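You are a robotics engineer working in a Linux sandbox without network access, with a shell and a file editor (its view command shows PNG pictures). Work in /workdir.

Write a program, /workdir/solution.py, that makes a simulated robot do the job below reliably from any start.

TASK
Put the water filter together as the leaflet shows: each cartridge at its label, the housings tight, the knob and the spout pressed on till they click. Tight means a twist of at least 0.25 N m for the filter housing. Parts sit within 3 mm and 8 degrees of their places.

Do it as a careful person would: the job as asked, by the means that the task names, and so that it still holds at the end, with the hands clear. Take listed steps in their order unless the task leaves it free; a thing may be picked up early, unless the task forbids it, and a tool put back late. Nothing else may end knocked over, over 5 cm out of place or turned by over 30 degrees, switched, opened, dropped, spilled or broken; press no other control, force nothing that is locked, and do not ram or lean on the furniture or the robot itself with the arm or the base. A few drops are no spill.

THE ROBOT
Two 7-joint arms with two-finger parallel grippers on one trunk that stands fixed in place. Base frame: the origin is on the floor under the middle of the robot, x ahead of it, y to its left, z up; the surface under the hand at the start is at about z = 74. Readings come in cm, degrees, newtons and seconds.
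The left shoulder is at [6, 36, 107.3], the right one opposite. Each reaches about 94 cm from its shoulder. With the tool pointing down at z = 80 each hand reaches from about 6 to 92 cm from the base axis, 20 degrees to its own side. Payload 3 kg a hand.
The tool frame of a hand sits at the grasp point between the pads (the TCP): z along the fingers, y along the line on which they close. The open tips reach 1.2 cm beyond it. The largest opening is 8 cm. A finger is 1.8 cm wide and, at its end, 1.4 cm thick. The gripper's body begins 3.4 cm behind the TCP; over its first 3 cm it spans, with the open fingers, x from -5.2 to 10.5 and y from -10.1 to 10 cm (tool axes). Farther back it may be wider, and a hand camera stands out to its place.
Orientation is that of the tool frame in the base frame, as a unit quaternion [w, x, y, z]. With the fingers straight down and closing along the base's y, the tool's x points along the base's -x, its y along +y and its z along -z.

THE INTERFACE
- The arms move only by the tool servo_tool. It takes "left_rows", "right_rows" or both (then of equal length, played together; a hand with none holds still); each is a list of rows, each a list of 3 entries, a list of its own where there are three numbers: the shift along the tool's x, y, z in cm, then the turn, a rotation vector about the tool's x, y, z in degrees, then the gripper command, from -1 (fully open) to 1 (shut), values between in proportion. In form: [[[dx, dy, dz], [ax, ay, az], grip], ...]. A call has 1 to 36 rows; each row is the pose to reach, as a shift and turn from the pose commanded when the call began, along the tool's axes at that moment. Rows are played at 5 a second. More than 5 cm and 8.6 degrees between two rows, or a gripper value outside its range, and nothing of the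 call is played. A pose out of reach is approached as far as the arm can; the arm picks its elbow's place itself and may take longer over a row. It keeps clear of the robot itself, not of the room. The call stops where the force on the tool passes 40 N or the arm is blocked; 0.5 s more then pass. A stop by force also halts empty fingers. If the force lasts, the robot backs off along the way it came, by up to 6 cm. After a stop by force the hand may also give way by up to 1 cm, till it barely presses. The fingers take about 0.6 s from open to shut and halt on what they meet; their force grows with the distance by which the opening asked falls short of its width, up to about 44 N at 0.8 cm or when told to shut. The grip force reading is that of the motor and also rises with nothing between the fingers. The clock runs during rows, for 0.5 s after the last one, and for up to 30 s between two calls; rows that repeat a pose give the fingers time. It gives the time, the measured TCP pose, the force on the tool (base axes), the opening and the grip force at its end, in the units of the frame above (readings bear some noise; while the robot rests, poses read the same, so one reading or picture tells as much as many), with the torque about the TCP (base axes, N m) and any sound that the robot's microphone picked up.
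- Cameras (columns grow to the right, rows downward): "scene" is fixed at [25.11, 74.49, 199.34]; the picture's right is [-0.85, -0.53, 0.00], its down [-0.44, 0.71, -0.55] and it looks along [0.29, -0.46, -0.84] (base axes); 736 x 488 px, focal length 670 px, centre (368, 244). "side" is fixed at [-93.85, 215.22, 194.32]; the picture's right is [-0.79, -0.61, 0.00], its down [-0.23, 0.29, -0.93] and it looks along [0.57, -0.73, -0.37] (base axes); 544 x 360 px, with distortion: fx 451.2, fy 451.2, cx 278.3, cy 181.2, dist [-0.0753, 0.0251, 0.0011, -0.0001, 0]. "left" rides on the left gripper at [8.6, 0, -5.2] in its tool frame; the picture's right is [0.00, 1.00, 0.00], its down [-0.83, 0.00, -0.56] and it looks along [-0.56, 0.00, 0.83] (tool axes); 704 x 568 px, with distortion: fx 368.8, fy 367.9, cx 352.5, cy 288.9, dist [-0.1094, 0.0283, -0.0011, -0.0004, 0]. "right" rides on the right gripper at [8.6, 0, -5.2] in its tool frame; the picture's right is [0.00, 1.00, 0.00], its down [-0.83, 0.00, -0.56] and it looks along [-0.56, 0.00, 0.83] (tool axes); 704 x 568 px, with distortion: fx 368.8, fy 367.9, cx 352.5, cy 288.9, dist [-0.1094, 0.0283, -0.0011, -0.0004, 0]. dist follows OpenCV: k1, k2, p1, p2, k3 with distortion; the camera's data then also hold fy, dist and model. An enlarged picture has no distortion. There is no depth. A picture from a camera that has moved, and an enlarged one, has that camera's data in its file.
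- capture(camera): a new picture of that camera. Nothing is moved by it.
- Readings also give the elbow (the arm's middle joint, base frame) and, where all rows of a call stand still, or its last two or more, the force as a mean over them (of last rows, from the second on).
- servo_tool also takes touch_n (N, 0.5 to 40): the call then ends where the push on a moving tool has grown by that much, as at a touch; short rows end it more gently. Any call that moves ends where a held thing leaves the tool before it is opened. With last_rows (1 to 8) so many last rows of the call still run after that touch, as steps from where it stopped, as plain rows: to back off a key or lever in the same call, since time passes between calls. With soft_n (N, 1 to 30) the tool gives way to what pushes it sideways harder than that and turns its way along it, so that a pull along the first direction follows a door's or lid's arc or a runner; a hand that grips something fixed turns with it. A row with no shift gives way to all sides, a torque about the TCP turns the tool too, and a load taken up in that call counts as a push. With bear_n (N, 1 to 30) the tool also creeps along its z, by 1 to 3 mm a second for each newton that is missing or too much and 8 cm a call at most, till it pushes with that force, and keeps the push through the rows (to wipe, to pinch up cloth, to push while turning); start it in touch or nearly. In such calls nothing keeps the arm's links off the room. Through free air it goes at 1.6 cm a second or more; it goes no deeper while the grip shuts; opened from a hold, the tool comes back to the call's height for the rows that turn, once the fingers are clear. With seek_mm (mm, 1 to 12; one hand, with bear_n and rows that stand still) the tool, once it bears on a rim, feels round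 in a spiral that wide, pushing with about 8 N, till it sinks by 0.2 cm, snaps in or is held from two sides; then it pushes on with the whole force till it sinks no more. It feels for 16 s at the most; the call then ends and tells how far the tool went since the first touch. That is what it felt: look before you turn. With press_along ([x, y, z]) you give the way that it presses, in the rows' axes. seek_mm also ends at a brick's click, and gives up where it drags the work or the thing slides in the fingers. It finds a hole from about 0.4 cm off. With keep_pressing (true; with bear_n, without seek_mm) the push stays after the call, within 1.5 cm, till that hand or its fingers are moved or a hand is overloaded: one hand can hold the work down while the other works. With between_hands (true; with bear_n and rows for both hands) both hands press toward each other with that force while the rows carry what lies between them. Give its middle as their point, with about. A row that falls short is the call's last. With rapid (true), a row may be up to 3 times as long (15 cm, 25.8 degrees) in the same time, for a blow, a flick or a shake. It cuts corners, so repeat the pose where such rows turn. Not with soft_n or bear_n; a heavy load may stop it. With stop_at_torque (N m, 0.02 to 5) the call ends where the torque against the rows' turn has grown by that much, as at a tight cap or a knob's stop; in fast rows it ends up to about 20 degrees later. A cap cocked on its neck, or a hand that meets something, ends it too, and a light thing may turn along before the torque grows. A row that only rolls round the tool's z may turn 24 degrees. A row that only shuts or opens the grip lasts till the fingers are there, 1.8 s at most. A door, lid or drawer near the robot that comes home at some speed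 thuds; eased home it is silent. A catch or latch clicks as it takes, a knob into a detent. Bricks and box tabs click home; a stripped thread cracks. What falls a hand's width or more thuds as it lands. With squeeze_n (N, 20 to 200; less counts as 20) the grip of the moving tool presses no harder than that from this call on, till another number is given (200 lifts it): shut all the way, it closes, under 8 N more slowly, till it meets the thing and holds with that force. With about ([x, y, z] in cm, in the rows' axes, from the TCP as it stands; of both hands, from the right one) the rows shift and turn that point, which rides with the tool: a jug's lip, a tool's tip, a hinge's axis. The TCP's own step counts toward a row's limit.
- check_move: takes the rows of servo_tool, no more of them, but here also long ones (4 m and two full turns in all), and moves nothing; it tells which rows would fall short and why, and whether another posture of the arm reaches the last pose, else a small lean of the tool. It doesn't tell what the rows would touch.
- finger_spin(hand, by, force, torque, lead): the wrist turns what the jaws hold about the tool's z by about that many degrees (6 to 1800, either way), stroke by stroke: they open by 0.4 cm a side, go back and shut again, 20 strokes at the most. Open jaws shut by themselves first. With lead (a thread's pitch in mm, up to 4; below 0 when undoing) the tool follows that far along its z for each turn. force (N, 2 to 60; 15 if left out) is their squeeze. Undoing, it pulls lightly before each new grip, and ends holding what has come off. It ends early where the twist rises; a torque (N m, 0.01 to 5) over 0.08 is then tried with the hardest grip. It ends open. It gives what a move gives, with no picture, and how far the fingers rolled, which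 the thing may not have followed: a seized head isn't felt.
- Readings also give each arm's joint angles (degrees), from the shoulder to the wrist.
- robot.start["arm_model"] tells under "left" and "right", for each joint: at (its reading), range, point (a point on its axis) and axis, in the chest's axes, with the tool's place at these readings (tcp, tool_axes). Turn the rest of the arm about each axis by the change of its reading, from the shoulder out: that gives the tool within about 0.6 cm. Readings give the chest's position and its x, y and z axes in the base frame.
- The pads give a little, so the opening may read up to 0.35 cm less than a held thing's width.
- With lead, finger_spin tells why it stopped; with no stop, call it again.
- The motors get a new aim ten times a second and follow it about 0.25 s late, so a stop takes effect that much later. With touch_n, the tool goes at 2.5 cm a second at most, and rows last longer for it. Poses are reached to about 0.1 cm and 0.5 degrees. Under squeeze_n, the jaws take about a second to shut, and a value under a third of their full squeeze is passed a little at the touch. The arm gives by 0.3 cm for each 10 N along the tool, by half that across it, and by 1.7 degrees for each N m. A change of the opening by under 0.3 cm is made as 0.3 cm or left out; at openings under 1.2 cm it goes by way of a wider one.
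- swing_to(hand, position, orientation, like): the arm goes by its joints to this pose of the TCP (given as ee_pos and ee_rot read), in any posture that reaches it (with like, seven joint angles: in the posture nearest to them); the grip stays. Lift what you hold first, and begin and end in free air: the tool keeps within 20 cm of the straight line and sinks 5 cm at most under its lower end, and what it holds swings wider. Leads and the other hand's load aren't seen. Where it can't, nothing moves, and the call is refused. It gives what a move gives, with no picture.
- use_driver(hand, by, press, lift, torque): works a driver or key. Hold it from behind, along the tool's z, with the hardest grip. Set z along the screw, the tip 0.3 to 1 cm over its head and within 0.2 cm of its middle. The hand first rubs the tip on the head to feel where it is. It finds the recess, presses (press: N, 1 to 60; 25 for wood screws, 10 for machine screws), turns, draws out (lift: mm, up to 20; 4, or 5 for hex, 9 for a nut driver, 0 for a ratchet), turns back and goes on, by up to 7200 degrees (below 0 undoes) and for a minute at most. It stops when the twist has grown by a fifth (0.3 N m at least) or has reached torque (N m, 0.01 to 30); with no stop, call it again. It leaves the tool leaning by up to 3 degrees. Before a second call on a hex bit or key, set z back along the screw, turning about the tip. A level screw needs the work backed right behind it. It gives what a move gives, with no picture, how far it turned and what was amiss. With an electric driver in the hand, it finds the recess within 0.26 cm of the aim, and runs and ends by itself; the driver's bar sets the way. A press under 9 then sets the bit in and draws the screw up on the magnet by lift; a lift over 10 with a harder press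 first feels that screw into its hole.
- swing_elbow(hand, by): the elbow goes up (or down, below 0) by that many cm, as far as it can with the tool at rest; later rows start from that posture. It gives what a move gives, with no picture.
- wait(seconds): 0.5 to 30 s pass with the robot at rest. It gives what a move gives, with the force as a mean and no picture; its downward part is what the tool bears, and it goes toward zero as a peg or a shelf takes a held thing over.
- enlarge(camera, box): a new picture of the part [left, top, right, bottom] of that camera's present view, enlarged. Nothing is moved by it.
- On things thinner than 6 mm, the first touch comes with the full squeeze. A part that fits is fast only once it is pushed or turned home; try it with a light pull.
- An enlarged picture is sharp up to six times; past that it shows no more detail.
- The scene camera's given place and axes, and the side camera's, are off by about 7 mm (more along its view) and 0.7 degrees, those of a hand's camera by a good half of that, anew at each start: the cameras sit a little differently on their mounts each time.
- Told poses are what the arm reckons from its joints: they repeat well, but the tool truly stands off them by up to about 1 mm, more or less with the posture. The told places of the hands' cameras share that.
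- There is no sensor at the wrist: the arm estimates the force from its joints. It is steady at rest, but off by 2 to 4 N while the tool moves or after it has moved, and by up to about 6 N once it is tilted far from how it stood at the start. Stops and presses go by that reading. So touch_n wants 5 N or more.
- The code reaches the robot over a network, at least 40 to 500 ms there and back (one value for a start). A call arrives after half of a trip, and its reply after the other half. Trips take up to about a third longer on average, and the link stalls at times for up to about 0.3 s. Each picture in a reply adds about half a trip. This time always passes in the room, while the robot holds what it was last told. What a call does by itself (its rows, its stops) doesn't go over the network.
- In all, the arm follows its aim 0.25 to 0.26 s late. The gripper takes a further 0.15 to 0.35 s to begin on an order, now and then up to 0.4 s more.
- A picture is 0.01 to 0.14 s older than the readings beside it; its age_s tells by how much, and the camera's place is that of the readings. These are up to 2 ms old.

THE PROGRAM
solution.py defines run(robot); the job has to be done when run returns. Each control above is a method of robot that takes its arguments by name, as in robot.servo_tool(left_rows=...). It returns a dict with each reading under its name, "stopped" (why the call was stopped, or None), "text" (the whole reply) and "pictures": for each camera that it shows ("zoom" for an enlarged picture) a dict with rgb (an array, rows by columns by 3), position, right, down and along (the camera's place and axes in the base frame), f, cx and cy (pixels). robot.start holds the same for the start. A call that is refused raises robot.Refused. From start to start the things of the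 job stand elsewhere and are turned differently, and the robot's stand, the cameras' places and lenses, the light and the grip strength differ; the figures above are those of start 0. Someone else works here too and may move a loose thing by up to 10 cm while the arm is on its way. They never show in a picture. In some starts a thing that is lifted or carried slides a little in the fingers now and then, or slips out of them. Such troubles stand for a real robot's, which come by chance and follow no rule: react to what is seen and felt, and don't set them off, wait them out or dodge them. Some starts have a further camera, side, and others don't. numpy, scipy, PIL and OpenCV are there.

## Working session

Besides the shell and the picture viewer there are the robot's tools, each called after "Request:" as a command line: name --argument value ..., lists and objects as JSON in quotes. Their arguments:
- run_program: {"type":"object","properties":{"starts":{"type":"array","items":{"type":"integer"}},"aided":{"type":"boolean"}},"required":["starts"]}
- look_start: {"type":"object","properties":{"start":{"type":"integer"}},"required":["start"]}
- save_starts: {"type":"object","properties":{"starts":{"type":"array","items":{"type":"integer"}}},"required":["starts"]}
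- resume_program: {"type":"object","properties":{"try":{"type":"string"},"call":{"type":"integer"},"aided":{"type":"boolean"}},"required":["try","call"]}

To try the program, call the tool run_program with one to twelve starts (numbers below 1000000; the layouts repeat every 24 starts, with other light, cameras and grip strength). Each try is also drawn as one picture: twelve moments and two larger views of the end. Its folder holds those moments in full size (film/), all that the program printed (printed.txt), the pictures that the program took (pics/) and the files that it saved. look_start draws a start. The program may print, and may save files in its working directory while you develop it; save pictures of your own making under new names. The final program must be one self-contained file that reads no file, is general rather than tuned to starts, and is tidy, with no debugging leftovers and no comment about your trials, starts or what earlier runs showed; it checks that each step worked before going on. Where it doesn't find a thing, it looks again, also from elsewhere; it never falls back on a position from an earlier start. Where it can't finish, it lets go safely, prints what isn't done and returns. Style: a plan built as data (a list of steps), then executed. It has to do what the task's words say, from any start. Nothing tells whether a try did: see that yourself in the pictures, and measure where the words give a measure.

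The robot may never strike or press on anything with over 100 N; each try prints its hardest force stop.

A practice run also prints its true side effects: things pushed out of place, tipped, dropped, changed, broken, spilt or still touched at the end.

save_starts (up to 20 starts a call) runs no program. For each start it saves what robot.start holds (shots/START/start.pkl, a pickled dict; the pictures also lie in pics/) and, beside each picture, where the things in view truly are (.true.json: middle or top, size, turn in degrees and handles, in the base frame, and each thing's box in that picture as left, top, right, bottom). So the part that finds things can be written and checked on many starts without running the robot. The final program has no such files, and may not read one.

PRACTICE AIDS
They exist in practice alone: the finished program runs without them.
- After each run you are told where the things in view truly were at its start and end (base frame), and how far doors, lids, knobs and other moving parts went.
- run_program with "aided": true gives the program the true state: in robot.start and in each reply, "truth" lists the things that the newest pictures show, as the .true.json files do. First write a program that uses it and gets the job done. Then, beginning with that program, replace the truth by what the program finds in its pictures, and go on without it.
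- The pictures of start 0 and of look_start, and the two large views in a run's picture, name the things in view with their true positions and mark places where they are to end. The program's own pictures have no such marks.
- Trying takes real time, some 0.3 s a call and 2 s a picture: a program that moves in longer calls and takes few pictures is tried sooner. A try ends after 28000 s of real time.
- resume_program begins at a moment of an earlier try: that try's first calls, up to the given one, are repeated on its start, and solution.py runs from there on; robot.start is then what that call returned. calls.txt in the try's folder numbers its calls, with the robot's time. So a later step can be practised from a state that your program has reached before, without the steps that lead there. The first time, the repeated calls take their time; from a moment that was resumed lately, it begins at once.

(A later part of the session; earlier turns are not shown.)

Request:
run_program --starts '[27,30,31,32]' --aided true

```text
start 27: the program ran to its end; ended at 478 s after 349 calls; force stops 1, the hardest at 40 N; side effects: none; picture: runs/014_start27/film.png
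truly, at the start (base frame, cm): filter base middle [65.7, 0.0, 77.1], turned -90.0 degrees; housing seal middle [61.0, 40.3, 76.3], turned -96.0 degrees; sediment cartridge middle [80.2, 33.3, 78.7], turned 113.0 degrees; housing seal middle [60.0, 31.8, 76.3], turned -96.0 degrees; carbon cartridge middle [66.9, 26.0, 79.9], turned -1.0 degrees; housing seal middle [59.1, 23.4, 76.3], turned -96.0 degrees; mineral cartridge middle [69.5, 40.1, 79.9], turned 70.0 degrees; spout collar middle [54.2, -6.5, 74.7], turned 49.0 degrees; filter housing middle [73.9, -23.8, 77.9], turned -168.0 degrees; filter housing middle [82.0, -38.8, 77.4], turned -61.0 degrees; filter housing middle [74.0, -50.8, 76.9], turned 14.0 degrees; flow knob middle [63.1, -22.9, 76.3], turned -117.0 degrees; swivel spout middle [61.6, -40.5, 83.2], turned -90.0 degrees; housing board middle [67.4, -33.0, 76.3], turned -90.0 degrees; cartridge board middle [65.0, 31.3, 75.2], turned -96.0 degrees
truly, at the end (base frame, cm): filter base middle [65.7, 0.0, 77.1], turned -90.0 degrees; housing seal middle [65.8, -5.0, 77.7], turned -111.0 degrees; sediment cartridge middle [80.2, 33.3, 78.7], turned 113.0 degrees; housing seal middle [61.5, 19.7, 75.7], turned -106.0 degrees; carbon cartridge middle [66.9, 26.0, 79.9], turned -1.0 degrees; housing seal middle [65.8, 3.4, 77.7], turned -96.0 degrees; mineral cartridge middle [69.5, 40.1, 79.9], turned 70.0 degrees; spout collar middle [54.2, -6.5, 74.7], turned 49.0 degrees; filter housing middle [73.9, -23.8, 77.9], turned -168.0 degrees; filter housing middle [82.0, -38.8, 77.4], turned -61.0 degrees; filter housing middle [74.0, -50.8, 76.9], turned 14.0 degrees; flow knob middle [63.1, -22.9, 76.3], turned -117.0 degrees; swivel spout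 middle [61.6, -40.5, 83.2], turned -90.0 degrees; cartridge board middle [65.0, 31.3, 75.2], turned -96.0 degrees
seal round neck 3: the seal is not seen in the fingers
seal round neck 1: no seal can be taken
seal round neck 1: no seal can be taken
seal round neck 1: no seal can be taken
seal round neck 1: no seal can be taken
Not done: seal round neck 1; cartridge at label 1; cartridge at label 2; cartridge at label 3; housing tight on neck 1; housing tight on neck 2; housing tight on neck 3; knob clicked on its stem; collar over the socket; spout clicked into the socket

start 30: the program crashed; ended at 953 s after 491 calls; force stops 0; side effects: none; picture: runs/014_start30/film.png
truly, at the start (base frame, cm): filter base middle [68.0, 0.0, 77.1], turned -94.0 degrees; housing seal middle [62.7, 41.3, 76.3], turned -97.0 degrees; sediment cartridge middle [70.1, 34.1, 79.9], turned -176.0 degrees; housing seal middle [61.6, 32.8, 76.3], turned -97.0 degrees; carbon cartridge middle [73.9, 22.2, 79.9], turned -130.0 degrees; housing seal middle [60.6, 24.4, 76.3], turned -97.0 degrees; mineral cartridge middle [77.3, 48.6, 75.9], turned 173.0 degrees; spout collar middle [56.3, -17.8, 74.7], turned -23.0 degrees; filter housing middle [73.4, -25.0, 80.8], turned -88.0 degrees; filter housing middle [73.7, -33.8, 80.8], turned -88.0 degrees; filter housing middle [68.9, -49.2, 76.9], turned 178.0 degrees; flow knob middle [54.5, -24.3, 75.1], turned -83.0 degrees; swivel spout middle [62.6, -41.6, 83.2], turned -88.0 degrees; housing board middle [68.2, -33.9, 76.3], turned -88.0 degrees; cartridge board middle [66.6, 32.2, 75.2], turned -97.0 degrees
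truly, at the end (base frame, cm): filter base middle [67.8, 0.1, 77.1], turned -94.0 degrees; housing seal middle [67.4, -4.9, 77.7], turned -72.0 degrees; sediment cartridge middle [68.6, 12.0, 82.2], turned -166.0 degrees; housing seal middle [68.6, 11.9, 77.7], turned -48.0 degrees; carbon cartridge middle [68.0, 3.6, 82.2], turned -150.0 degrees; housing seal middle [68.1, 3.5, 77.7], turned -83.0 degrees; mineral cartridge middle [67.5, -4.9, 82.2], turned 69.0 degrees; spout collar middle [56.3, -17.8, 74.7], turned -23.0 degrees; filter housing middle [68.6, 12.0, 83.5], turned 51.0 degrees; filter housing middle [68.0, 3.5, 83.5], turned 78.0 degrees; filter housing middle [48.2, 0.4, 79.6], turned -114.0 degrees; flow knob middle [54.5, -24.3, 75.1], turned -83.0 degrees; swivel spout middle [62.6, -41.6, 83.2], turned -88.0 degrees; housing board middle [68.2, -33.9, 76.3], turned -88.0 degrees
housing tight on neck 2: the housing is not where it was
housing tight on neck 3: the right hand was stopped on its way: stopped in row 7 (right hand): the arm was blocked; the commanded pose is now the measured one
housing tight on neck 3: the right hand was stopped on its way: stopped in row 2 (right hand): the arm was blocked; the commanded pose is now the measured one
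Not done: housing tight on neck 3; knob clicked on its stem; collar over the socket; spout clicked into the socket
Traceback (most recent call last):
  File "solution.py", line 1609, in run
    try: _run(_Robot(robot))
         ~~~~^^^^^^^^^^^^^^^
  File "solution.py", line 1525, in run
    job.park(arm, job.scene.solids())
    ~~~~~~~~^^^^^^^^^^^^^^^^^^^^^^^^^
  File "solution.py", line 1339, in park
    arm.travel(place, solids)
    ~~~~~~~~~~^^^^^^^^^^^^^^^
  File "solution.py", line 1604, in _travel_logged
    try: return _travel(arm, *a, **k)
                ~~~~~~~^^^^^^^^^^^^^^
  File "solution.py", line 402, in travel
    raise Setback(f"the {self.name} hand was stopped on its way: {self.reply['stopped']}")
<run_path>.Setback: the right hand was stopped on its way: stopped in row 3 (right hand): the arm was blocked; the commanded pose is now the measured one

start 31: the program ran to its end; ended at 571 s after 334 calls; force stops 0; side effects: none; picture: runs/014_start31/film.png
truly, at the start (base frame, cm): filter base middle [68.6, -0.6, 77.1], turned -85.0 degrees; housing seal middle [61.6, 38.0, 76.3], turned -90.0 degrees; sediment cartridge middle [82.8, 34.1, 78.7], turned 51.0 degrees; housing seal middle [61.7, 29.5, 76.3], turned -90.0 degrees; carbon cartridge middle [81.3, 23.5, 78.7], turned 3.0 degrees; housing seal middle [61.7, 21.0, 76.3], turned -90.0 degrees; mineral cartridge middle [74.3, 49.8, 75.9], turned 179.0 degrees; spout collar middle [55.1, -24.6, 74.7], turned 140.0 degrees; filter housing middle [74.8, -23.9, 78.0], turned 125.0 degrees; filter housing middle [71.7, -34.5, 78.1], turned -128.0 degrees; filter housing middle [80.3, -41.8, 77.6], turned 76.0 degrees; flow knob middle [60.8, -23.5, 76.3], turned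 -172.0 degrees; swivel spout middle [61.6, -40.5, 83.2], turned -90.0 degrees; housing board middle [67.4, -33.0, 76.3], turned -90.0 degrees; cartridge board middle [66.7, 29.6, 75.2], turned -90.0 degrees
truly, at the end (base frame, cm): filter base middle [68.6, -0.6, 77.1], turned -85.0 degrees; housing seal middle [69.0, -5.6, 78.1], turned -54.0 degrees; sediment cartridge middle [82.8, 34.1, 78.7], turned 51.0 degrees; housing seal middle [69.1, -5.5, 77.7], turned -51.0 degrees; carbon cartridge middle [81.3, 23.5, 78.7], turned 3.0 degrees; housing seal middle [68.3, 2.9, 77.7], turned -107.0 degrees; mineral cartridge middle [74.3, 49.8, 75.9], turned 179.0 degrees; spout collar middle [55.1, -24.6, 74.7], turned 140.0 degrees; filter housing middle [76.1, -24.4, 78.0], turned -40.0 degrees; filter housing middle [71.7, -34.5, 78.1], turned -128.0 degrees; filter housing middle [80.3, -41.8, 77.6], turned 76.0 degrees; flow knob middle [60.8, -23.5, 76.3], turned -172.0 degrees; swivel spout middle [61.6, -40.5, 83.2], turned -90.0 degrees
seal round neck 3: the seal is not seen in the fingers
seal round neck 1: no seal can be taken
seal round neck 1: no seal can be taken
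seal round neck 1: no seal can be taken
seal round neck 1: no seal can be taken
Not done: seal round neck 1; cartridge at label 1; cartridge at label 2; cartridge at label 3; housing tight on neck 1; housing tight on neck 2; housing tight on neck 3; knob clicked on its stem; collar over the socket; spout clicked into the socket

start 32: the program crashed; ended at 781 s after 465 calls; force stops 0; side effects: none; picture: runs/014_start32/film.png
truly, at the start (base frame, cm): filter base middle [65.1, 4.7, 77.1], turned -96.0 degrees; housing seal middle [62.4, 43.5, 76.3], turned -90.0 degrees; sediment cartridge middle [74.9, 38.4, 79.9], turned 106.0 degrees; housing seal middle [62.4, 35.0, 76.3], turned -90.0 degrees; carbon cartridge middle [73.7, 28.1, 79.9], turned 125.0 degrees; housing seal middle [62.4, 26.5, 76.3], turned -90.0 degrees; mineral cartridge middle [81.3, 40.1, 78.7], turned -64.0 degrees; spout collar middle [52.6, -9.9, 74.7], turned 1.0 degrees; filter housing middle [75.5, -19.3, 78.0], turned 148.0 degrees; filter housing middle [72.9, -28.0, 80.8], turned -90.0 degrees; filter housing middle [81.5, -40.9, 76.9], turned 69.0 degrees; flow knob middle [64.7, -22.2, 76.3], turned -155.0 degrees; swivel spout middle [61.6, -35.5, 83.2], turned -90.0 degrees; housing board middle [67.4, -28.0, 76.3], turned -90.0 degrees; cartridge board middle [67.4, 35.0, 75.2], turned -90.0 degrees
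truly, at the end (base frame, cm): filter base middle [65.1, 4.8, 77.1], turned -96.0 degrees; housing seal middle [65.4, 8.3, 77.7], turned -118.0 degrees; sediment cartridge middle [66.3, 16.7, 82.2], turned 71.0 degrees; housing seal middle [64.5, -0.2, 77.7], turned -73.0 degrees; carbon cartridge middle [65.4, 8.3, 82.2], turned 118.0 degrees; housing seal middle [66.3, 16.8, 77.7], turned -40.0 degrees; mineral cartridge middle [64.6, -0.2, 82.2], turned -65.0 degrees; spout collar middle [52.6, -9.9, 74.7], turned 1.0 degrees; filter housing middle [75.1, -19.0, 77.9], turned 144.0 degrees; filter housing middle [66.3, 16.7, 83.5], turned 75.0 degrees; filter housing middle [81.5, -40.9, 76.9], turned 69.0 degrees; flow knob middle [64.7, -22.2, 76.3], turned -155.0 degrees; swivel spout middle [61.6, -35.5, 83.2], turned -90.0 degrees; cartridge board middle [67.4, 35.0, 75.2], turned -90.0 degrees; water filter leaflet middle [91.6, 4.8, 87.3], turned -90.0 degrees
housing tight on neck 1: the housing is not where it was
housing tight on neck 1: the housing is not where it was
housing tight on neck 1: the base is not where it was
Not done: housing tight on neck 1; housing tight on neck 2; housing tight on neck 3; knob clicked on its stem; collar over the socket; spout clicked into the socket
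Traceback (most recent call last):
  File "solution.py", line 1609, in run
    try: _run(_Robot(robot))
         ~~~~^^^^^^^^^^^^^^^
  File "solution.py", line 1525, in run
    job.park(arm, job.scene.solids())
    ~~~~~~~~^^^^^^^^^^^^^^^^^^^^^^^^^
  File "solution.py", line 1339, in park
    arm.travel(place, solids)
    ~~~~~~~~~~^^^^^^^^^^^^^^^
  File "solution.py", line 1604, in _travel_logged
    try: return _travel(arm, *a, **k)
                ~~~~~~~^^^^^^^^^^^^^^
  File "solution.py", line 400, in travel
    raise Setback(f"the {self.name} hand has no free way to {goal.p.round()}")
<run_path>.Setback: the left hand has no free way to [ 36.  38. 108.]
```

```bash
cd /workdir; cut -c1-250 runs/014_start30/log.txt | head -150
```

```text
    0 c0    ===== seal round neck 3 real 0 cpu 1
   74 c58     fit calibrate base [43, 46, 49] share 0.98 moved [ 0.22 -0.5  -0.02] [-0.    0.   -0.25] at [67.97 -0.02 77.48] TRUE d [ 0.03  0.02 -0.38] tilt 0 yaw -94.0 yaw -93.6
   74 c58   mount right [-0.28  0.18  0.43 -0.07  0.08  0.33]
  100 c78     fit calibrate base [63, 66, 69] share 0.99 moved [ 0.03 -0.07  0.02] [-0.    0.   -0.01] at [68.   -0.09 77.52] TRUE d [-0.    0.09 -0.42] tilt 0 yaw -94.0 yaw -93.6
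  100 c78   mount left [-0.37  0.24 -0.67 -0.14  0.06  0.14]
  100 c78     fit track_base base [5, 8, 11] share 0.97 moved [-0.03 -0.04  0.  ] [ 0.    0.   -0.05] at [67.97 -0.13 77.5 ] TRUE d [ 0.03  0.13 -0.4 ] tilt 0 yaw -94.0 yaw -93.7
  100 c78     fit judged_spout spout [5, 8, 11] share 0.59 moved [-0.02 -0.01 -0.1 ] [ 0.53 -0.63 -1.29] at [ 66.02 -41.58  83.2 ] TRUE d [0.18 0.01 0.04] tilt 1 yaw -88.0 yaw -89.6
  100 c78   parts (22 s cpu, total 32)
  100 c78        housing [ 73.73 -33.86  80.85] tilt 0 TRUE d [-0.03  0.06 -0.05] tilt 0 yaw -88.0
  100 c78        housing [ 68.81 -49.27  76.85] tilt 90 TRUE d [0.09 0.07 0.05] tilt 89 yaw 178.0
  100 c78        housing [ 73.46 -24.98  80.85] tilt 0 TRUE d [-0.06 -0.02 -0.05] tilt 0 yaw -88.0
  100 c78        sediment cartridge [70.   33.99 79.95] tilt 0 TRUE d [ 0.1   0.11 -0.05] tilt 0 yaw -176.0
  100 c78        carbon cartridge [73.82 22.11 79.95] tilt 0 TRUE d [ 0.08  0.09 -0.05] tilt 0 yaw -130.0
  100 c78        mineral cartridge [77.34 48.65 75.85] tilt 90 TRUE d [-0.04 -0.05  0.05] tilt 90 yaw 173.0
  100 c78        knob [ 54.4  -24.36  75.1 ] tilt 0 TRUE d [ 0.1   0.06 -0.  ] tilt 0 yaw -83.0
  100 c78        spout [ 66.02 -41.58  83.2 ] tilt 1 TRUE d [-3.42 -0.02  0.  ] tilt 1 yaw -88.0
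  100 c78        collar [ 56.24 -17.91  74.7 ] tilt 0 TRUE d [0.06 0.11 0.  ] tilt 0 yaw -23.0
  100 c78        seal [61.61 32.7  76.3 ] tilt 0 TRUE d [-0.01  0.1  -0.  ] tilt 0 yaw -97.0
  100 c78        seal [60.55 24.26 76.3 ] tilt 0 TRUE d [ 0.05  0.14 -0.  ] tilt 0 yaw -97.0
  100 c78        seal [62.68 41.13 76.3 ] tilt 0 TRUE d [ 0.02  0.17 -0.  ] tilt 0 yaw -97.0
  100 c78     move FINAL left seal [62.68 41.13 76.3 ] cost 1.2 pick[tw -7 lean 0] put[tw 18 lean 0] [67.65 -5.12 78.8 ] 0.8s
  132 c84     track seal [62.69 41.19 76.3 ] tilt 0 TRUE d [0.01 0.11 0.  ] tilt 0 yaw -97.0 0.1s
  132 c84     move FINAL left seal [62.69 41.19 76.3 ] cost 1.2 pick[tw -7 lean 0] put[tw 18 lean 0] [67.65 -5.12 78.8 ] 0.2s
  137 c87     fit confirm seal [87] share 0.81 moved [-0.02 -0.02 -0.  ] [-0.  0. -0.] at [62.67 41.17 76.3 ] TRUE d [0.03 0.13 0.  ] tilt 0 yaw -97.0 
  140 c88        servo l {'touch_n': 9} [62.62 41.17 78.35] F [0.5, 0.5, 1.0] w 6.71 gf 0.2 
  142 c89        servo l {'touch_n': 7} [62.66 41.17 76.85] F [-0.7, 0.5, 2.7] w 6.71 gf 0.0 
  151 c97        wait l {'seconds': 0.5} [62.71 41.18 76.77] F [-1.9, 0.2, 2.0] w 5.78 gf 3.3 
  160 c100       wait l {'seconds': 0.5} [62.71 41.18 76.77] F [-2.0, 0.1, 2.1] w 5.79 gf 1.6 
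  168 c104    fit see_held seal [104] share 0.73 moved [-0.1  -0.02  0.07] [ 0.   -0.44  0.  ] at [67.84 -5.15 81.81] TRUE d [-0.04  0.05 -0.01] tilt 0 yaw -70.0 
  168 c104    fit track_base base [104] share 0.92 moved [0.04 0.05 0.  ] [0.   0.   0.02] at [68.01 -0.08 77.5 ] TRUE d [-0.01  0.08 -0.4 ] tilt 0 yaw -94.0 yaw -93.6
  187 c117    fit track_base base [114, 117] share 0.96 moved [-0.01  0.02  0.  ] [-0.    0.   -0.12] at [68.   -0.06 77.5 ] TRUE d [ 0.    0.06 -0.4 ] tilt 0 yaw -94.0 yaw -93.8
  187 c117    fit check_seat seal [114, 117] share 0.84 moved [-0.03 -0.04  0.01] [-0.45 -0.4   0.  ] at [67.64 -5.08 77.71] TRUE d [-0.04  0.08 -0.01] tilt 0 yaw -71.0 
  187 c117  ===== seal round neck 2 real 184 cpu 35
  187 c117    move FINAL left seal [60.55 24.26 76.3 ] cost 1.2 pick[tw -7 lean 0] put[tw 26 lean 0] [68.23  3.43 78.8 ] 0.8s
  197 c123    track seal [60.58 24.29 76.3 ] tilt 0 TRUE d [0.02 0.11 0.  ] tilt 0 yaw -97.0 0.2s
  197 c123    move FINAL left seal [60.58 24.29 76.3 ] cost 1.2 pick[tw 15 lean 0] put[tw 26 lean 0] [68.23  3.43 78.8 ] 0.3s
  203 c126    fit confirm seal [126] share 0.81 moved [-0.01  0.   -0.  ] [-0.  0. -0.] at [60.57 24.29 76.3 ] TRUE d [0.03 0.11 0.  ] tilt 0 yaw -97.0 
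  206 c127       servo l {'touch_n': 9} [60.55 24.27 78.32] F [-1.1, -0.2, 1.1] w 6.71 gf 0.2 
  208 c128       servo l {'touch_n': 7} [60.55 24.27 76.88] F [-1.0, -0.4, 0.5] w 6.71 gf 0.0 
  217 c136       wait l {'seconds': 0.5} [60.56 24.25 76.84] F [-1.8, -0.5, 0.0] w 5.78 gf 3.6 
  221 c139       wait l {'seconds': 0.5} [60.56 24.25 76.84] F [-1.8, -0.4, 0.0] w 5.79 gf 0.6 
  227 c143    fit see_held seal [143] share 0.71 moved [-0.17 -0.02  0.1 ] [ 0.   -1.05  0.  ] at [68.43  3.53 81.92] TRUE d [-0.13 -0.03  0.08] tilt 0 yaw -85.0 
  227 c143    fit track_base base [143] share 0.92 moved [ 0.   -0.04  0.  ] [0.  0.  0.1] at [68.  -0.1 77.5] TRUE d [-0.   0.1 -0.4] tilt 0 yaw -94.0 yaw -93.7
  246 c156    fit track_base base [153, 156] share 0.97 moved [-0.02  0.02 -0.  ] [-0.   -0.   -0.02] at [67.98 -0.08 77.5 ] TRUE d [ 0.02  0.08 -0.4 ] tilt 0 yaw -94.0 yaw -93.7
  246 c156    fit check_seat seal [153, 156] share 0.87 moved [ 0.13 -0.03 -0.03] [-0.15  1.02  0.  ] at [68.34  3.39 77.67] TRUE d [-0.04  0.11  0.03] tilt 0 yaw -83.0 
  246 c156  ===== seal round neck 1 real 255 cpu 37
  246 c156    move FINAL left seal [61.61 32.7  76.3 ] cost 1.7 pick[tw -30 lean 0] put[tw 18 lean 0] [68.75 11.89 78.8 ] 0.2s
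  255 c162    track seal [61.62 32.74 76.3 ] tilt 0 TRUE d [-0.02  0.06  0.  ] tilt 0 yaw -97.0 0.1s
  255 c162    move FINAL left seal [61.62 32.74 76.3 ] cost 1.7 pick[tw -30 lean 0] put[tw 18 lean 0] [68.75 11.89 78.8 ] 0.2s
  259 c165    fit confirm seal [165] share 0.81 moved [ 0.    0.02 -0.  ] [ 0.  0. -0.] at [61.62 32.76 76.3 ] TRUE d [-0.02  0.04  0.  ] tilt 0 yaw -97.0 
  263 c166       servo l {'touch_n': 9} [61.6  32.78 78.31] F [0.2, -1.5, 1.6] w 6.69 gf 0.1 
  264 c167       servo l {'touch_n': 7} [61.65 32.78 76.87] F [0.0, 0.0, 1.7] w 6.69 gf 0.0 
  270 c172       wait l {'seconds': 0.5} [61.65 32.74 76.76] F [-0.4, 0.3, 1.2] w 5.79 gf 0.4 
  276 c176    fit see_held seal [176] share 0.73 moved [-0.06 -0.02  0.05] [ 0.   -0.33  0.  ] at [68.96 12.02 81.96] TRUE d [-0.06 -0.02  0.04] tilt 0 yaw -48.0 
  276 c176    fit track_base base [176] share 0.91 moved [ 0.02 -0.01  0.  ] [0.   0.   0.03] at [68.   -0.09 77.5 ] TRUE d [-0.    0.09 -0.4 ] tilt 0 yaw -94.0 yaw -93.7
  293 c189    fit track_base base [186, 189] share 0.96 moved [-0.04 -0.02  0.  ] [-0.    0.   -0.07] at [67.96 -0.11 77.5 ] TRUE d [ 0.04  0.11 -0.4 ] tilt 0 yaw -94.0 yaw -93.7
  293 c189    fit check_seat seal [186, 189] share 0.88 moved [ 0.   -0.08 -0.06] [ 1.75  0.98 -0.  ] at [68.74 11.78 77.65] TRUE d [-0.04  0.12  0.05] tilt 0 yaw -48.0 
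  293 c189  ===== cartridge at label 1 real 311 cpu 39
  293 c189    move FINAL left sediment cartridge [70.   33.99 79.95] cost 0.0 pick[tw -14 lean 0] put[tw -3 lean 0] [68.74 11.86 85.25] 0.3s
  302 c195    track sediment cartridge [70.01 34.01 79.95] tilt 0 TRUE d [ 0.09  0.09 -0.05] tilt 0 yaw -176.0 0.5s
  302 c195    move FINAL left sediment cartridge [70.01 34.01 79.95] cost 0.0 pick[tw -14 lean 0] put[tw -3 lean 0] [68.74 11.86 85.25] 0.3s
  308 c198    fit confirm sediment cartridge [198] share 0.86 moved [0.01 0.01 0.  ] [-0. -0.  0.] at [70.01 34.02 79.95] TRUE d [ 0.09  0.08 -0.05] tilt 0 yaw -176.0 
  311 c199       servo l {'touch_n': 9} [70.   34.02 84.48] F [-0.6, -0.5, 1.4] w 5.21 gf 0.0 
  313 c200       servo l {'touch_n': 7} [70.03 34.13 82.94] F [-1.6, -0.5, 1.3] w 5.21 gf 0.0 
  315 c202       servo l {'squeeze_n': 25.0} [70.   34.03 82.96] F [-1.3, -0.3, 0.9] w 3.76 gf 25.3 
  317 c203       wait l {'seconds': 0.5} [70.   34.03 82.96] F [-1.4, -0.3, 0.9] w 3.76 gf 25.4 
  323 c207    fit see_held sediment cartridge [207] share 0.65 moved [-0.13 -0.03  0.04] [-0.   -2.07 -0.  ] at [68.98 11.79 86.51] TRUE d [-0.08  0.11 -0.01] tilt 0 yaw -165.0 
  323 c207    fit track_base base [207] share 0.93 moved [0.03 0.02 0.  ] [0.   0.   0.11] at [67.99 -0.1  77.5 ] TRUE d [ 0.01  0.1  -0.4 ] tilt 0 yaw -94.0 yaw -93.6
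  331 c212       servo l {'touch_n': 6} [68.8  11.95 85.29] F [0.3, -0.2, 2.8] w 3.76 gf 25.3 stopped in row 13 (left hand): the force on the tool changed by as much as was asked; the 
  341 c220    fit track_base base [217, 220] share 0.96 moved [-0.01 -0.02  0.  ] [-0.    0.   -0.01] at [67.98 -0.12 77.5 ] TRUE d [ 0.02  0.12 -0.4 ] tilt 0 yaw -94.0 yaw -93.6
  341 c220    fit check_seat sediment cartridge [217, 220] share 0.69 moved [-0.04  0.04 -0.04] [-0.31 -0.42  0.  ] at [68.7  11.89 82.22] TRUE d [-0.    0.11 -0.02] tilt 0 yaw -165.0 
  341 c220  ===== cartridge at label 2 real 356 cpu 42
  341 c220    move FINAL left carbon cartridge [73.82 22.11 79.95] cost 0.3 pick[tw 15 lean 0] put[tw -3 lean 0] [68.2   3.38 85.25] 0.4s
  351 c226    track carbon cartridge [73.89 22.15 79.95] tilt 0 TRUE d [ 0.01  0.05 -0.05] tilt 0 yaw -130.0 0.3s
  351 c226    move FINAL left carbon cartridge [73.89 22.15 79.95] cost 0.3 pick[tw 15 lean 0] put[tw -3 lean 0] [68.2   3.38 85.25] 0.2s
  356 c229    fit confirm carbon cartridge [229] share 0.87 moved [-0.02 -0.04  0.  ] [ 0. -0.  0.] at [73.86 22.12 79.95] TRUE d [ 0.04  0.08 -0.05] tilt 0 yaw -130.0 
  360 c230       servo l {'touch_n': 9} [73.88 22.09 84.46] F [-1.6, 0.2, 1.1] w 5.17 gf 0.1 
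  361 c231       servo l {'touch_n': 7} [73.89 22.09 82.95] F [-0.3, -0.5, 1.4] w 5.17 gf 0.1 
  366 c235       servo l {'squeeze_n': 25.0} [73.9  22.12 82.95] F [-0.4, -0.8, -0.3] w 3.7 gf 25.5 
  368 c236       wait l {'seconds': 0.5} [73.9  22.12 82.95] F [-0.4, -0.7, -0.3] w 3.7 gf 25.6 
  375 c240    fit see_held carbon cartridge [240] share 0.69 moved [-0.2  -0.05  0.01] [-0.   -2.14 -0.  ] at [68.34  3.35 86.49] TRUE d [-0.04  0.05  0.01] tilt 0 yaw -149.0 
  375 c240    fit track_base base [240] share 0.94 moved [0.01 0.06 0.  ] [ 0.    0.   -0.01] at [67.99 -0.06 77.5 ] TRUE d [ 0.01  0.06 -0.4 ] tilt 0 yaw -94.0 yaw -93.6
  383 c245       servo l {'touch_n': 6} [68.3   3.52 85.27] F [0.7, -1.1, 2.1] w 3.7 gf 25.8 stopped in row 13 (left hand): the force on the tool changed by as much as was asked; the 
  393 c253    fit track_base base [250, 253] share 0.97 moved [ 0.   -0.01  0.  ] [-0.    0.   -0.01] at [67.99 -0.07 77.5 ] TRUE d [ 0.01  0.07 -0.4 ] tilt 0 yaw -94.0 yaw -93.6
  393 c253    fit check_seat carbon cartridge [250, 253] share 0.73 moved [-0.03 -0.02 -0.01] [-0.8  -0.61  0.  ] at [68.18  3.4  82.24] TRUE d [ 0.02  0.1  -0.04] tilt 0 yaw -149.0 
  393 c253  ===== cartridge at label 3 real 410 cpu 44
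  393 c253    move stage left mineral cartridge [77.34 48.65 75.85] cost 4.2 pick[tw 82 lean 19] put[tw 60 lean 70] [48.   -0.   81.75] 1.7s
  404 c259    track mineral cartridge [77.31 48.55 75.85] tilt 90 TRUE d [-0.01  0.05  0.05] tilt 90 yaw 173.0 0.4s
  404 c259    move stage left mineral cartridge [77.31 48.55 75.85] cost 4.2 pick[tw 82 lean 20] put[tw 60 lean 70] [48.   -0.   81.75] 1.8s
  413 c262    fit confirm mineral cartridge [262] share 0.69 moved [ 0.03  0.01 -0.  ] [-0.    0.    0.29] at [77.34 48.57 75.85] TRUE d [-0.04  0.03  0.05] tilt 90 yaw 173.0 
  416 c263       servo l {'touch_n': 9} [77.   45.58 77.38] F [0.0, -0.5, 1.8] w 5.21 gf 0.1 
  418 c264       servo l {'touch_n': 7} [76.98 45.57 75.83] F [0.1, -0.1, 2.1] w 5.21 gf 0.1 
  423 c268       servo l {'squeeze_n': 25.0} [77.03 45.67 75.86] F [-0.3, 1.0, 0.9] w 3.7 gf 26.5 
  424 c269       wait l {'seconds': 0.5} [77.04 45.67 75.86] F [-0.2, 1.1, 1.0] w 3.7 gf 26.0 
  433 c273    fit see_held mineral cartridge [273] share 0.85 moved [-0.02 -0.01  0.03] [0.   0.43 0.  ] at [48.22 -0.16 81.69] TRUE d [-0.02  0.06  0.01] tilt 179 yaw 72.0 
  436 c275       servo l {'touch_n': 6} [48.02 -0.04 81.73] F [0.2, 2.6, 0.3] w 3.7 gf 25.3 stopped in row 7 (left hand): the force on the tool changed by as much as was asked; the c
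  440 c277    move FINAL left mineral cartridge [48.03 -0.06 78.75] cost 0.3 pick[tw 0 lean 0] put[tw -3 lean 0] [67.67 -5.06 85.25] 0.6s
  449 c283    track mineral cartridge [48.03 -0.02 78.75] tilt 0 TRUE d [-0.03  0.12  0.05] tilt 179 yaw 72.0 0.4s
  449 c283    move FINAL left mineral cartridge [48.03 -0.02 78.75] cost 0.3 pick[tw 0 lean 0] put[tw -3 lean 0] [67.67 -5.06 85.25] 0.2s
  455 c286    fit confirm mineral cartridge [286] share 0.90 moved [-0.01  0.    0.  ] [-0. -0. -0.] at [48.02 -0.02 78.75] TRUE d [-0.02  0.12  0.05] tilt 179 yaw 72.0 
  458 c287       servo l {'touch_n': 9} [48.05 -0.03 83.23] F [-0.1, -0.4, 1.2] w 5.21 gf 0.0 
  459 c288       servo l {'touch_n': 7} [47.99 -0.   81.79] F [0.5, 0.4, 1.2] w 5.21 gf 0.0 
  464 c292       servo l {'squeeze_n': 25.0} [48.01  0.01 81.76] F [0.1, -0.2, 1.9] w 3.76 gf 25.6 
  466 c293       wait l {'seconds': 0.5} [48.01  0.02 81.76] F [0.3, -0.4, 2.1] w 3.76 gf 25.8 
  471 c297    fit see_held mineral cartridge [297] share 0.56 moved [-0.25 -0.06  0.09] [ 0.   -2.68  0.  ] at [67.94 -5.08 86.47] TRUE d [-0.24  0.08  0.03] tilt 180 yaw 69.0 
  471 c297    fit track_base base [297] share 0.93 moved [ 0.   -0.02  0.  ] [0.   0.   0.02] at [67.99 -0.09 77.5 ] TRUE d [ 0.01  0.09 -0.4 ] tilt 0 yaw -94.0 yaw -93.6
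  478 c302       servo l {'touch_n': 6} [67.56 -5.08 88.13] F [-0.6, -0.4, 2.6] w 3.76 gf 26.0 stopped in row 6 (left hand): the force on the tool changed by as much as was asked; the c
  483 c303       servo l {'bear_n': 8, 'seek_mm': 4, 'press_along': [-0.05, 0.0, 1.0]} [67.76 -5.03 85.29] F [-0.2, -0.6, 2.1] w 3.76 gf 25.5 stopped in row 4 (left hand): it sank and bears again, or is held from two sides; the comm the left tool wen
  484 c304       servo l {'touch_n': 6} [67.79 -5.02 85.3 ] F [0.4, -0.8, 1.5] w 3.76 gf 25.6 stopped in row 3 (left hand): the force on the tool changed by as much as was asked; the c
  494 c312    fit track_base base [309, 312] share 0.96 moved [-0.    0.01  0.  ] [-0.    0.   -0.03] at [67.99 -0.07 77.5 ] TRUE d [ 0.01  0.07 -0.4 ] tilt 0 yaw -94.0 yaw -93.7
  494 c312    fit check_seat mineral cartridge [309, 312] share 0.79 moved [ 0.04 -0.07 -0.03] [-0.49 -0.1   0.  ] at [67.71 -5.13 82.22] TRUE d [-0.01  0.13 -0.02] tilt 180 yaw 69.0 
  494 c312  ===== housing tight on neck 1 real 544 cpu 51
  494 c312    move FINAL right housing [ 73.46 -24.98  80.85] cost 1.9 pick[tw -22 lean 0] put[tw -3 lean 0] [68.76 11.9  88.9 ] 0.4s
  508 c320    track housing [ 66.28 -29.03  80.85] tilt 0 TRUE d [-0.08  0.13 -0.05] tilt 0 yaw -90.0 3.2s
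  508 c320    move FINAL right housing [ 66.28 -29.03  80.85] cost 1.9 pick[tw 22 lean 0] put[tw -3 lean 0] [68.76 11.9  88.9 ] 0.1s
  516 c323    fit confirm housing [323] share 0.33 moved [-0.3   0.04 -0.  ] [0. 0. 0.] at [ 65.97 -28.99  80.85] TRUE d [ 0.23  0.09 -0.05] tilt 0 yaw -90.0 
  519 c324       servo r {'touch_n': 9} [ 65.94 -29.    86.98] F [0.0, -0.2, 0.2] w 7.2 gf 0.0 
  521 c325       servo r {'touch_n': 7} [ 65.92 -28.97  85.38] F [-2.3, -0.5, 1.4] w 7.2 gf 0.1 
  526 c329       servo r {'squeeze_n': 35} [ 66.02 -28.96  85.51] F [-3.8, 0.3, 0.2] w 5.76 gf 33.6 
  527 c330       wait r {'seconds': 0.5} [ 66.03 -28.96  85.51] F [-3.7, 0.2, 0.2] w 5.76 gf 32.8 
  537 c334    fit see_held housing [334] share 0.63 moved [-0.24 -0.01  0.05] [ 0.    1.82 -0.  ] at [68.94 11.85 94.03] TRUE d [0.06 0.05 0.07] tilt 0 yaw -116.0 
  537 c334    fit track_base base [334] share 0.94 moved [-0.07  0.02  0.  ] [-0.    0.    0.06] at [67.92 -0.06 77.5 ] TRUE d [ 0.08  0.06 -0.4 ] tilt 0 yaw -94.0 yaw -93.6
  538 c336    fit see_held housing [336] share 0.61 moved [-0.01  0.01  0.02] [ 0.    0.26 -0.  ] at [68.67 11.92 94.1 ] TRUE d [ 0.03 -0.02  0.1 ] tilt 2 yaw -116.0 
  538 c336    fit track_base base [336] share 0.94 moved [-0.    0.04  0.  ] [-0.  0. -0.] at [67.92 -0.02 77.5 ] TRUE d [ 0.08  0.02 -0.4 ] tilt 0 yaw -94.0 yaw -93.6
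  546 c338       servo r {'touch_n': 6} [68.53 12.01 88.94] F [1.4, 2.1, 0.0] w 5.76 gf 32.4 stopped in row 27 (right hand): the force on the tool changed by as much as was asked; the
  602 c339       finge r {'hand': 'right', 'by': 720, 'force': 25, 'torque': 0.4, 'lead': 3} [68.35 12.13 88.39] F [-2.7, -0.5, 0.2] w 7.33 gf 0.2  fingers rolled: 720.0
  629 c340       finge r {'hand': 'right', 'by': 720, 'force': 25, 'torque': 0.4, 'lead': 3} [68.37 12.14 88.21] F [-2.1, 0.6, 0.7] w 7.28 gf 0.0 the twist at the wrist rose to the torque asked for fingers rolled: 166.0
  641 c348    fit track_base base [345, 348] share 0.96 moved [-0.25  0.11  0.  ] [-0.   0.   0.7] at [67.67  0.09 77.5 ] TRUE d [ 0.13  0.11 -0.4 ] tilt 0 yaw -93.0 yaw -92.9
  641 c348    fit check_seat housing [345, 348] share 0.55 moved [-0.08 -0.03 -0.12] [-1.75  3.02  0.  ] at [68.2  12.04 83.43] TRUE d [0.2  0.06 0.07] tilt 0 yaw 52.0 
  641 c348  ===== housing tight on neck 2 real 737 cpu 57
  641 c348    move FINAL right housing [ 73.73 -33.86  80.85] cost 0.0 pick[tw 0 lean 0] put[tw -2 lean 0] [67.85  3.58 88.9 ] 0.1s
  650 c354    track housing [ 73.72 -33.72  80.85] tilt 0 TRUE d [-0.02 -0.08 -0.05] tilt 0 yaw -88.0 2.0s
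  650 c354    move FINAL right housing [ 73.72 -33.72  80.85] cost 0.0 pick[tw 0 lean 0] put[tw -2 lean 0] [67.85  3.58 88.9 ] 0.1s
  656 c357    fit confirm housing [357] share 0.29 moved [-0.26  0.   -0.  ] [-0. -0. -0.] at [ 73.46 -33.71  80.85] TRUE d [ 0.24 -0.09 -0.05] tilt 0 yaw -88.0 
  656 c357  !!! housing tight on neck 2: the housing is not where it was
  712 c399    fit track_base base [364, 367, 370] share 0.99 moved [-0.04  0.03  0.  ] [ 0.    0.   -0.05] at [67.7   0.02 77.5 ] TRUE d [ 0.1   0.18 -0.4 ] tilt 0 yaw -93.0 yaw -93.0
  712 c399    fit judged_spout spout [364, 367, 370] share 0.59 moved [-0.03 -0.01 -0.1 ] [ 0.41 -0.54 -1.43] at [ 66.  -41.6  83.2] TRUE d [0.2  0.02 0.03] tilt 1 yaw -88.0 yaw -89.7
  712 c399  parts (6 s cpu, total 74)
  712 c399       housing [ 73.71 -33.85  80.85] tilt 0 TRUE d [-0.01  0.05 -0.05] tilt 0 yaw -88.0
  712 c399       housing [ 68.79 -49.26  76.85] tilt 90 TRUE d [0.11 0.06 0.05] tilt 89 yaw 178.0
  712 c399       knob [ 54.39 -24.36  75.1 ] tilt 0 TRUE d [ 0.11  0.06 -0.  ] tilt 0 yaw -83.0
  712 c399       spout [ 66.  -41.6  83.2] tilt 1 TRUE d [-3.4  0.  -0. ] tilt 1 yaw -88.0
  712 c399       collar [ 56.23 -17.91  74.7 ] tilt 0 TRUE d [0.07 0.11 0.  ] tilt 0 yaw -23.0
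  712 c399    move FINAL right housing [ 73.71 -33.85  80.85] cost 0.0 pick[tw 0 lean 0] put[tw -2 lean 0] [67.88  3.51 88.9 ] 0.1s
  729 c405    track housing [ 73.71 -33.73  80.85] tilt 0 TRUE d [-0.01 -0.07 -0.05] tilt 0 yaw -88.0 2.4s
  729 c405    move FINAL right housing [ 73.71 -33.73  80.85] cost 0.0 pick[tw 0 lean 0] put[tw -2 lean 0] [67.88  3.51 88.9 ] 0.1s
  736 c408    fit confirm housing [408] share 0.30 moved [-0.25  0.01 -0.  ] [-0. -0. -0.] at [ 73.45 -33.73  80.85] TRUE d [ 0.25 -0.07 -0.05] tilt 0 yaw -88.0 
  740 c409       servo r {'touch_n': 9} [ 73.38 -33.71  86.94] F [-2.5, 0.1, 2.4] w 7.18 gf 0.0 
  741 c410       servo r {'touch_n': 7} [ 73.49 -33.75  85.47] F [-1.8, 0.3, 3.7] w 7.18 gf 0.1 
  746 c414       servo r {'squeeze_n': 35} [ 73.52 -33.78  85.39] F [-1.8, 2.0, 2.0] w 5.76 gf 33.7 
```

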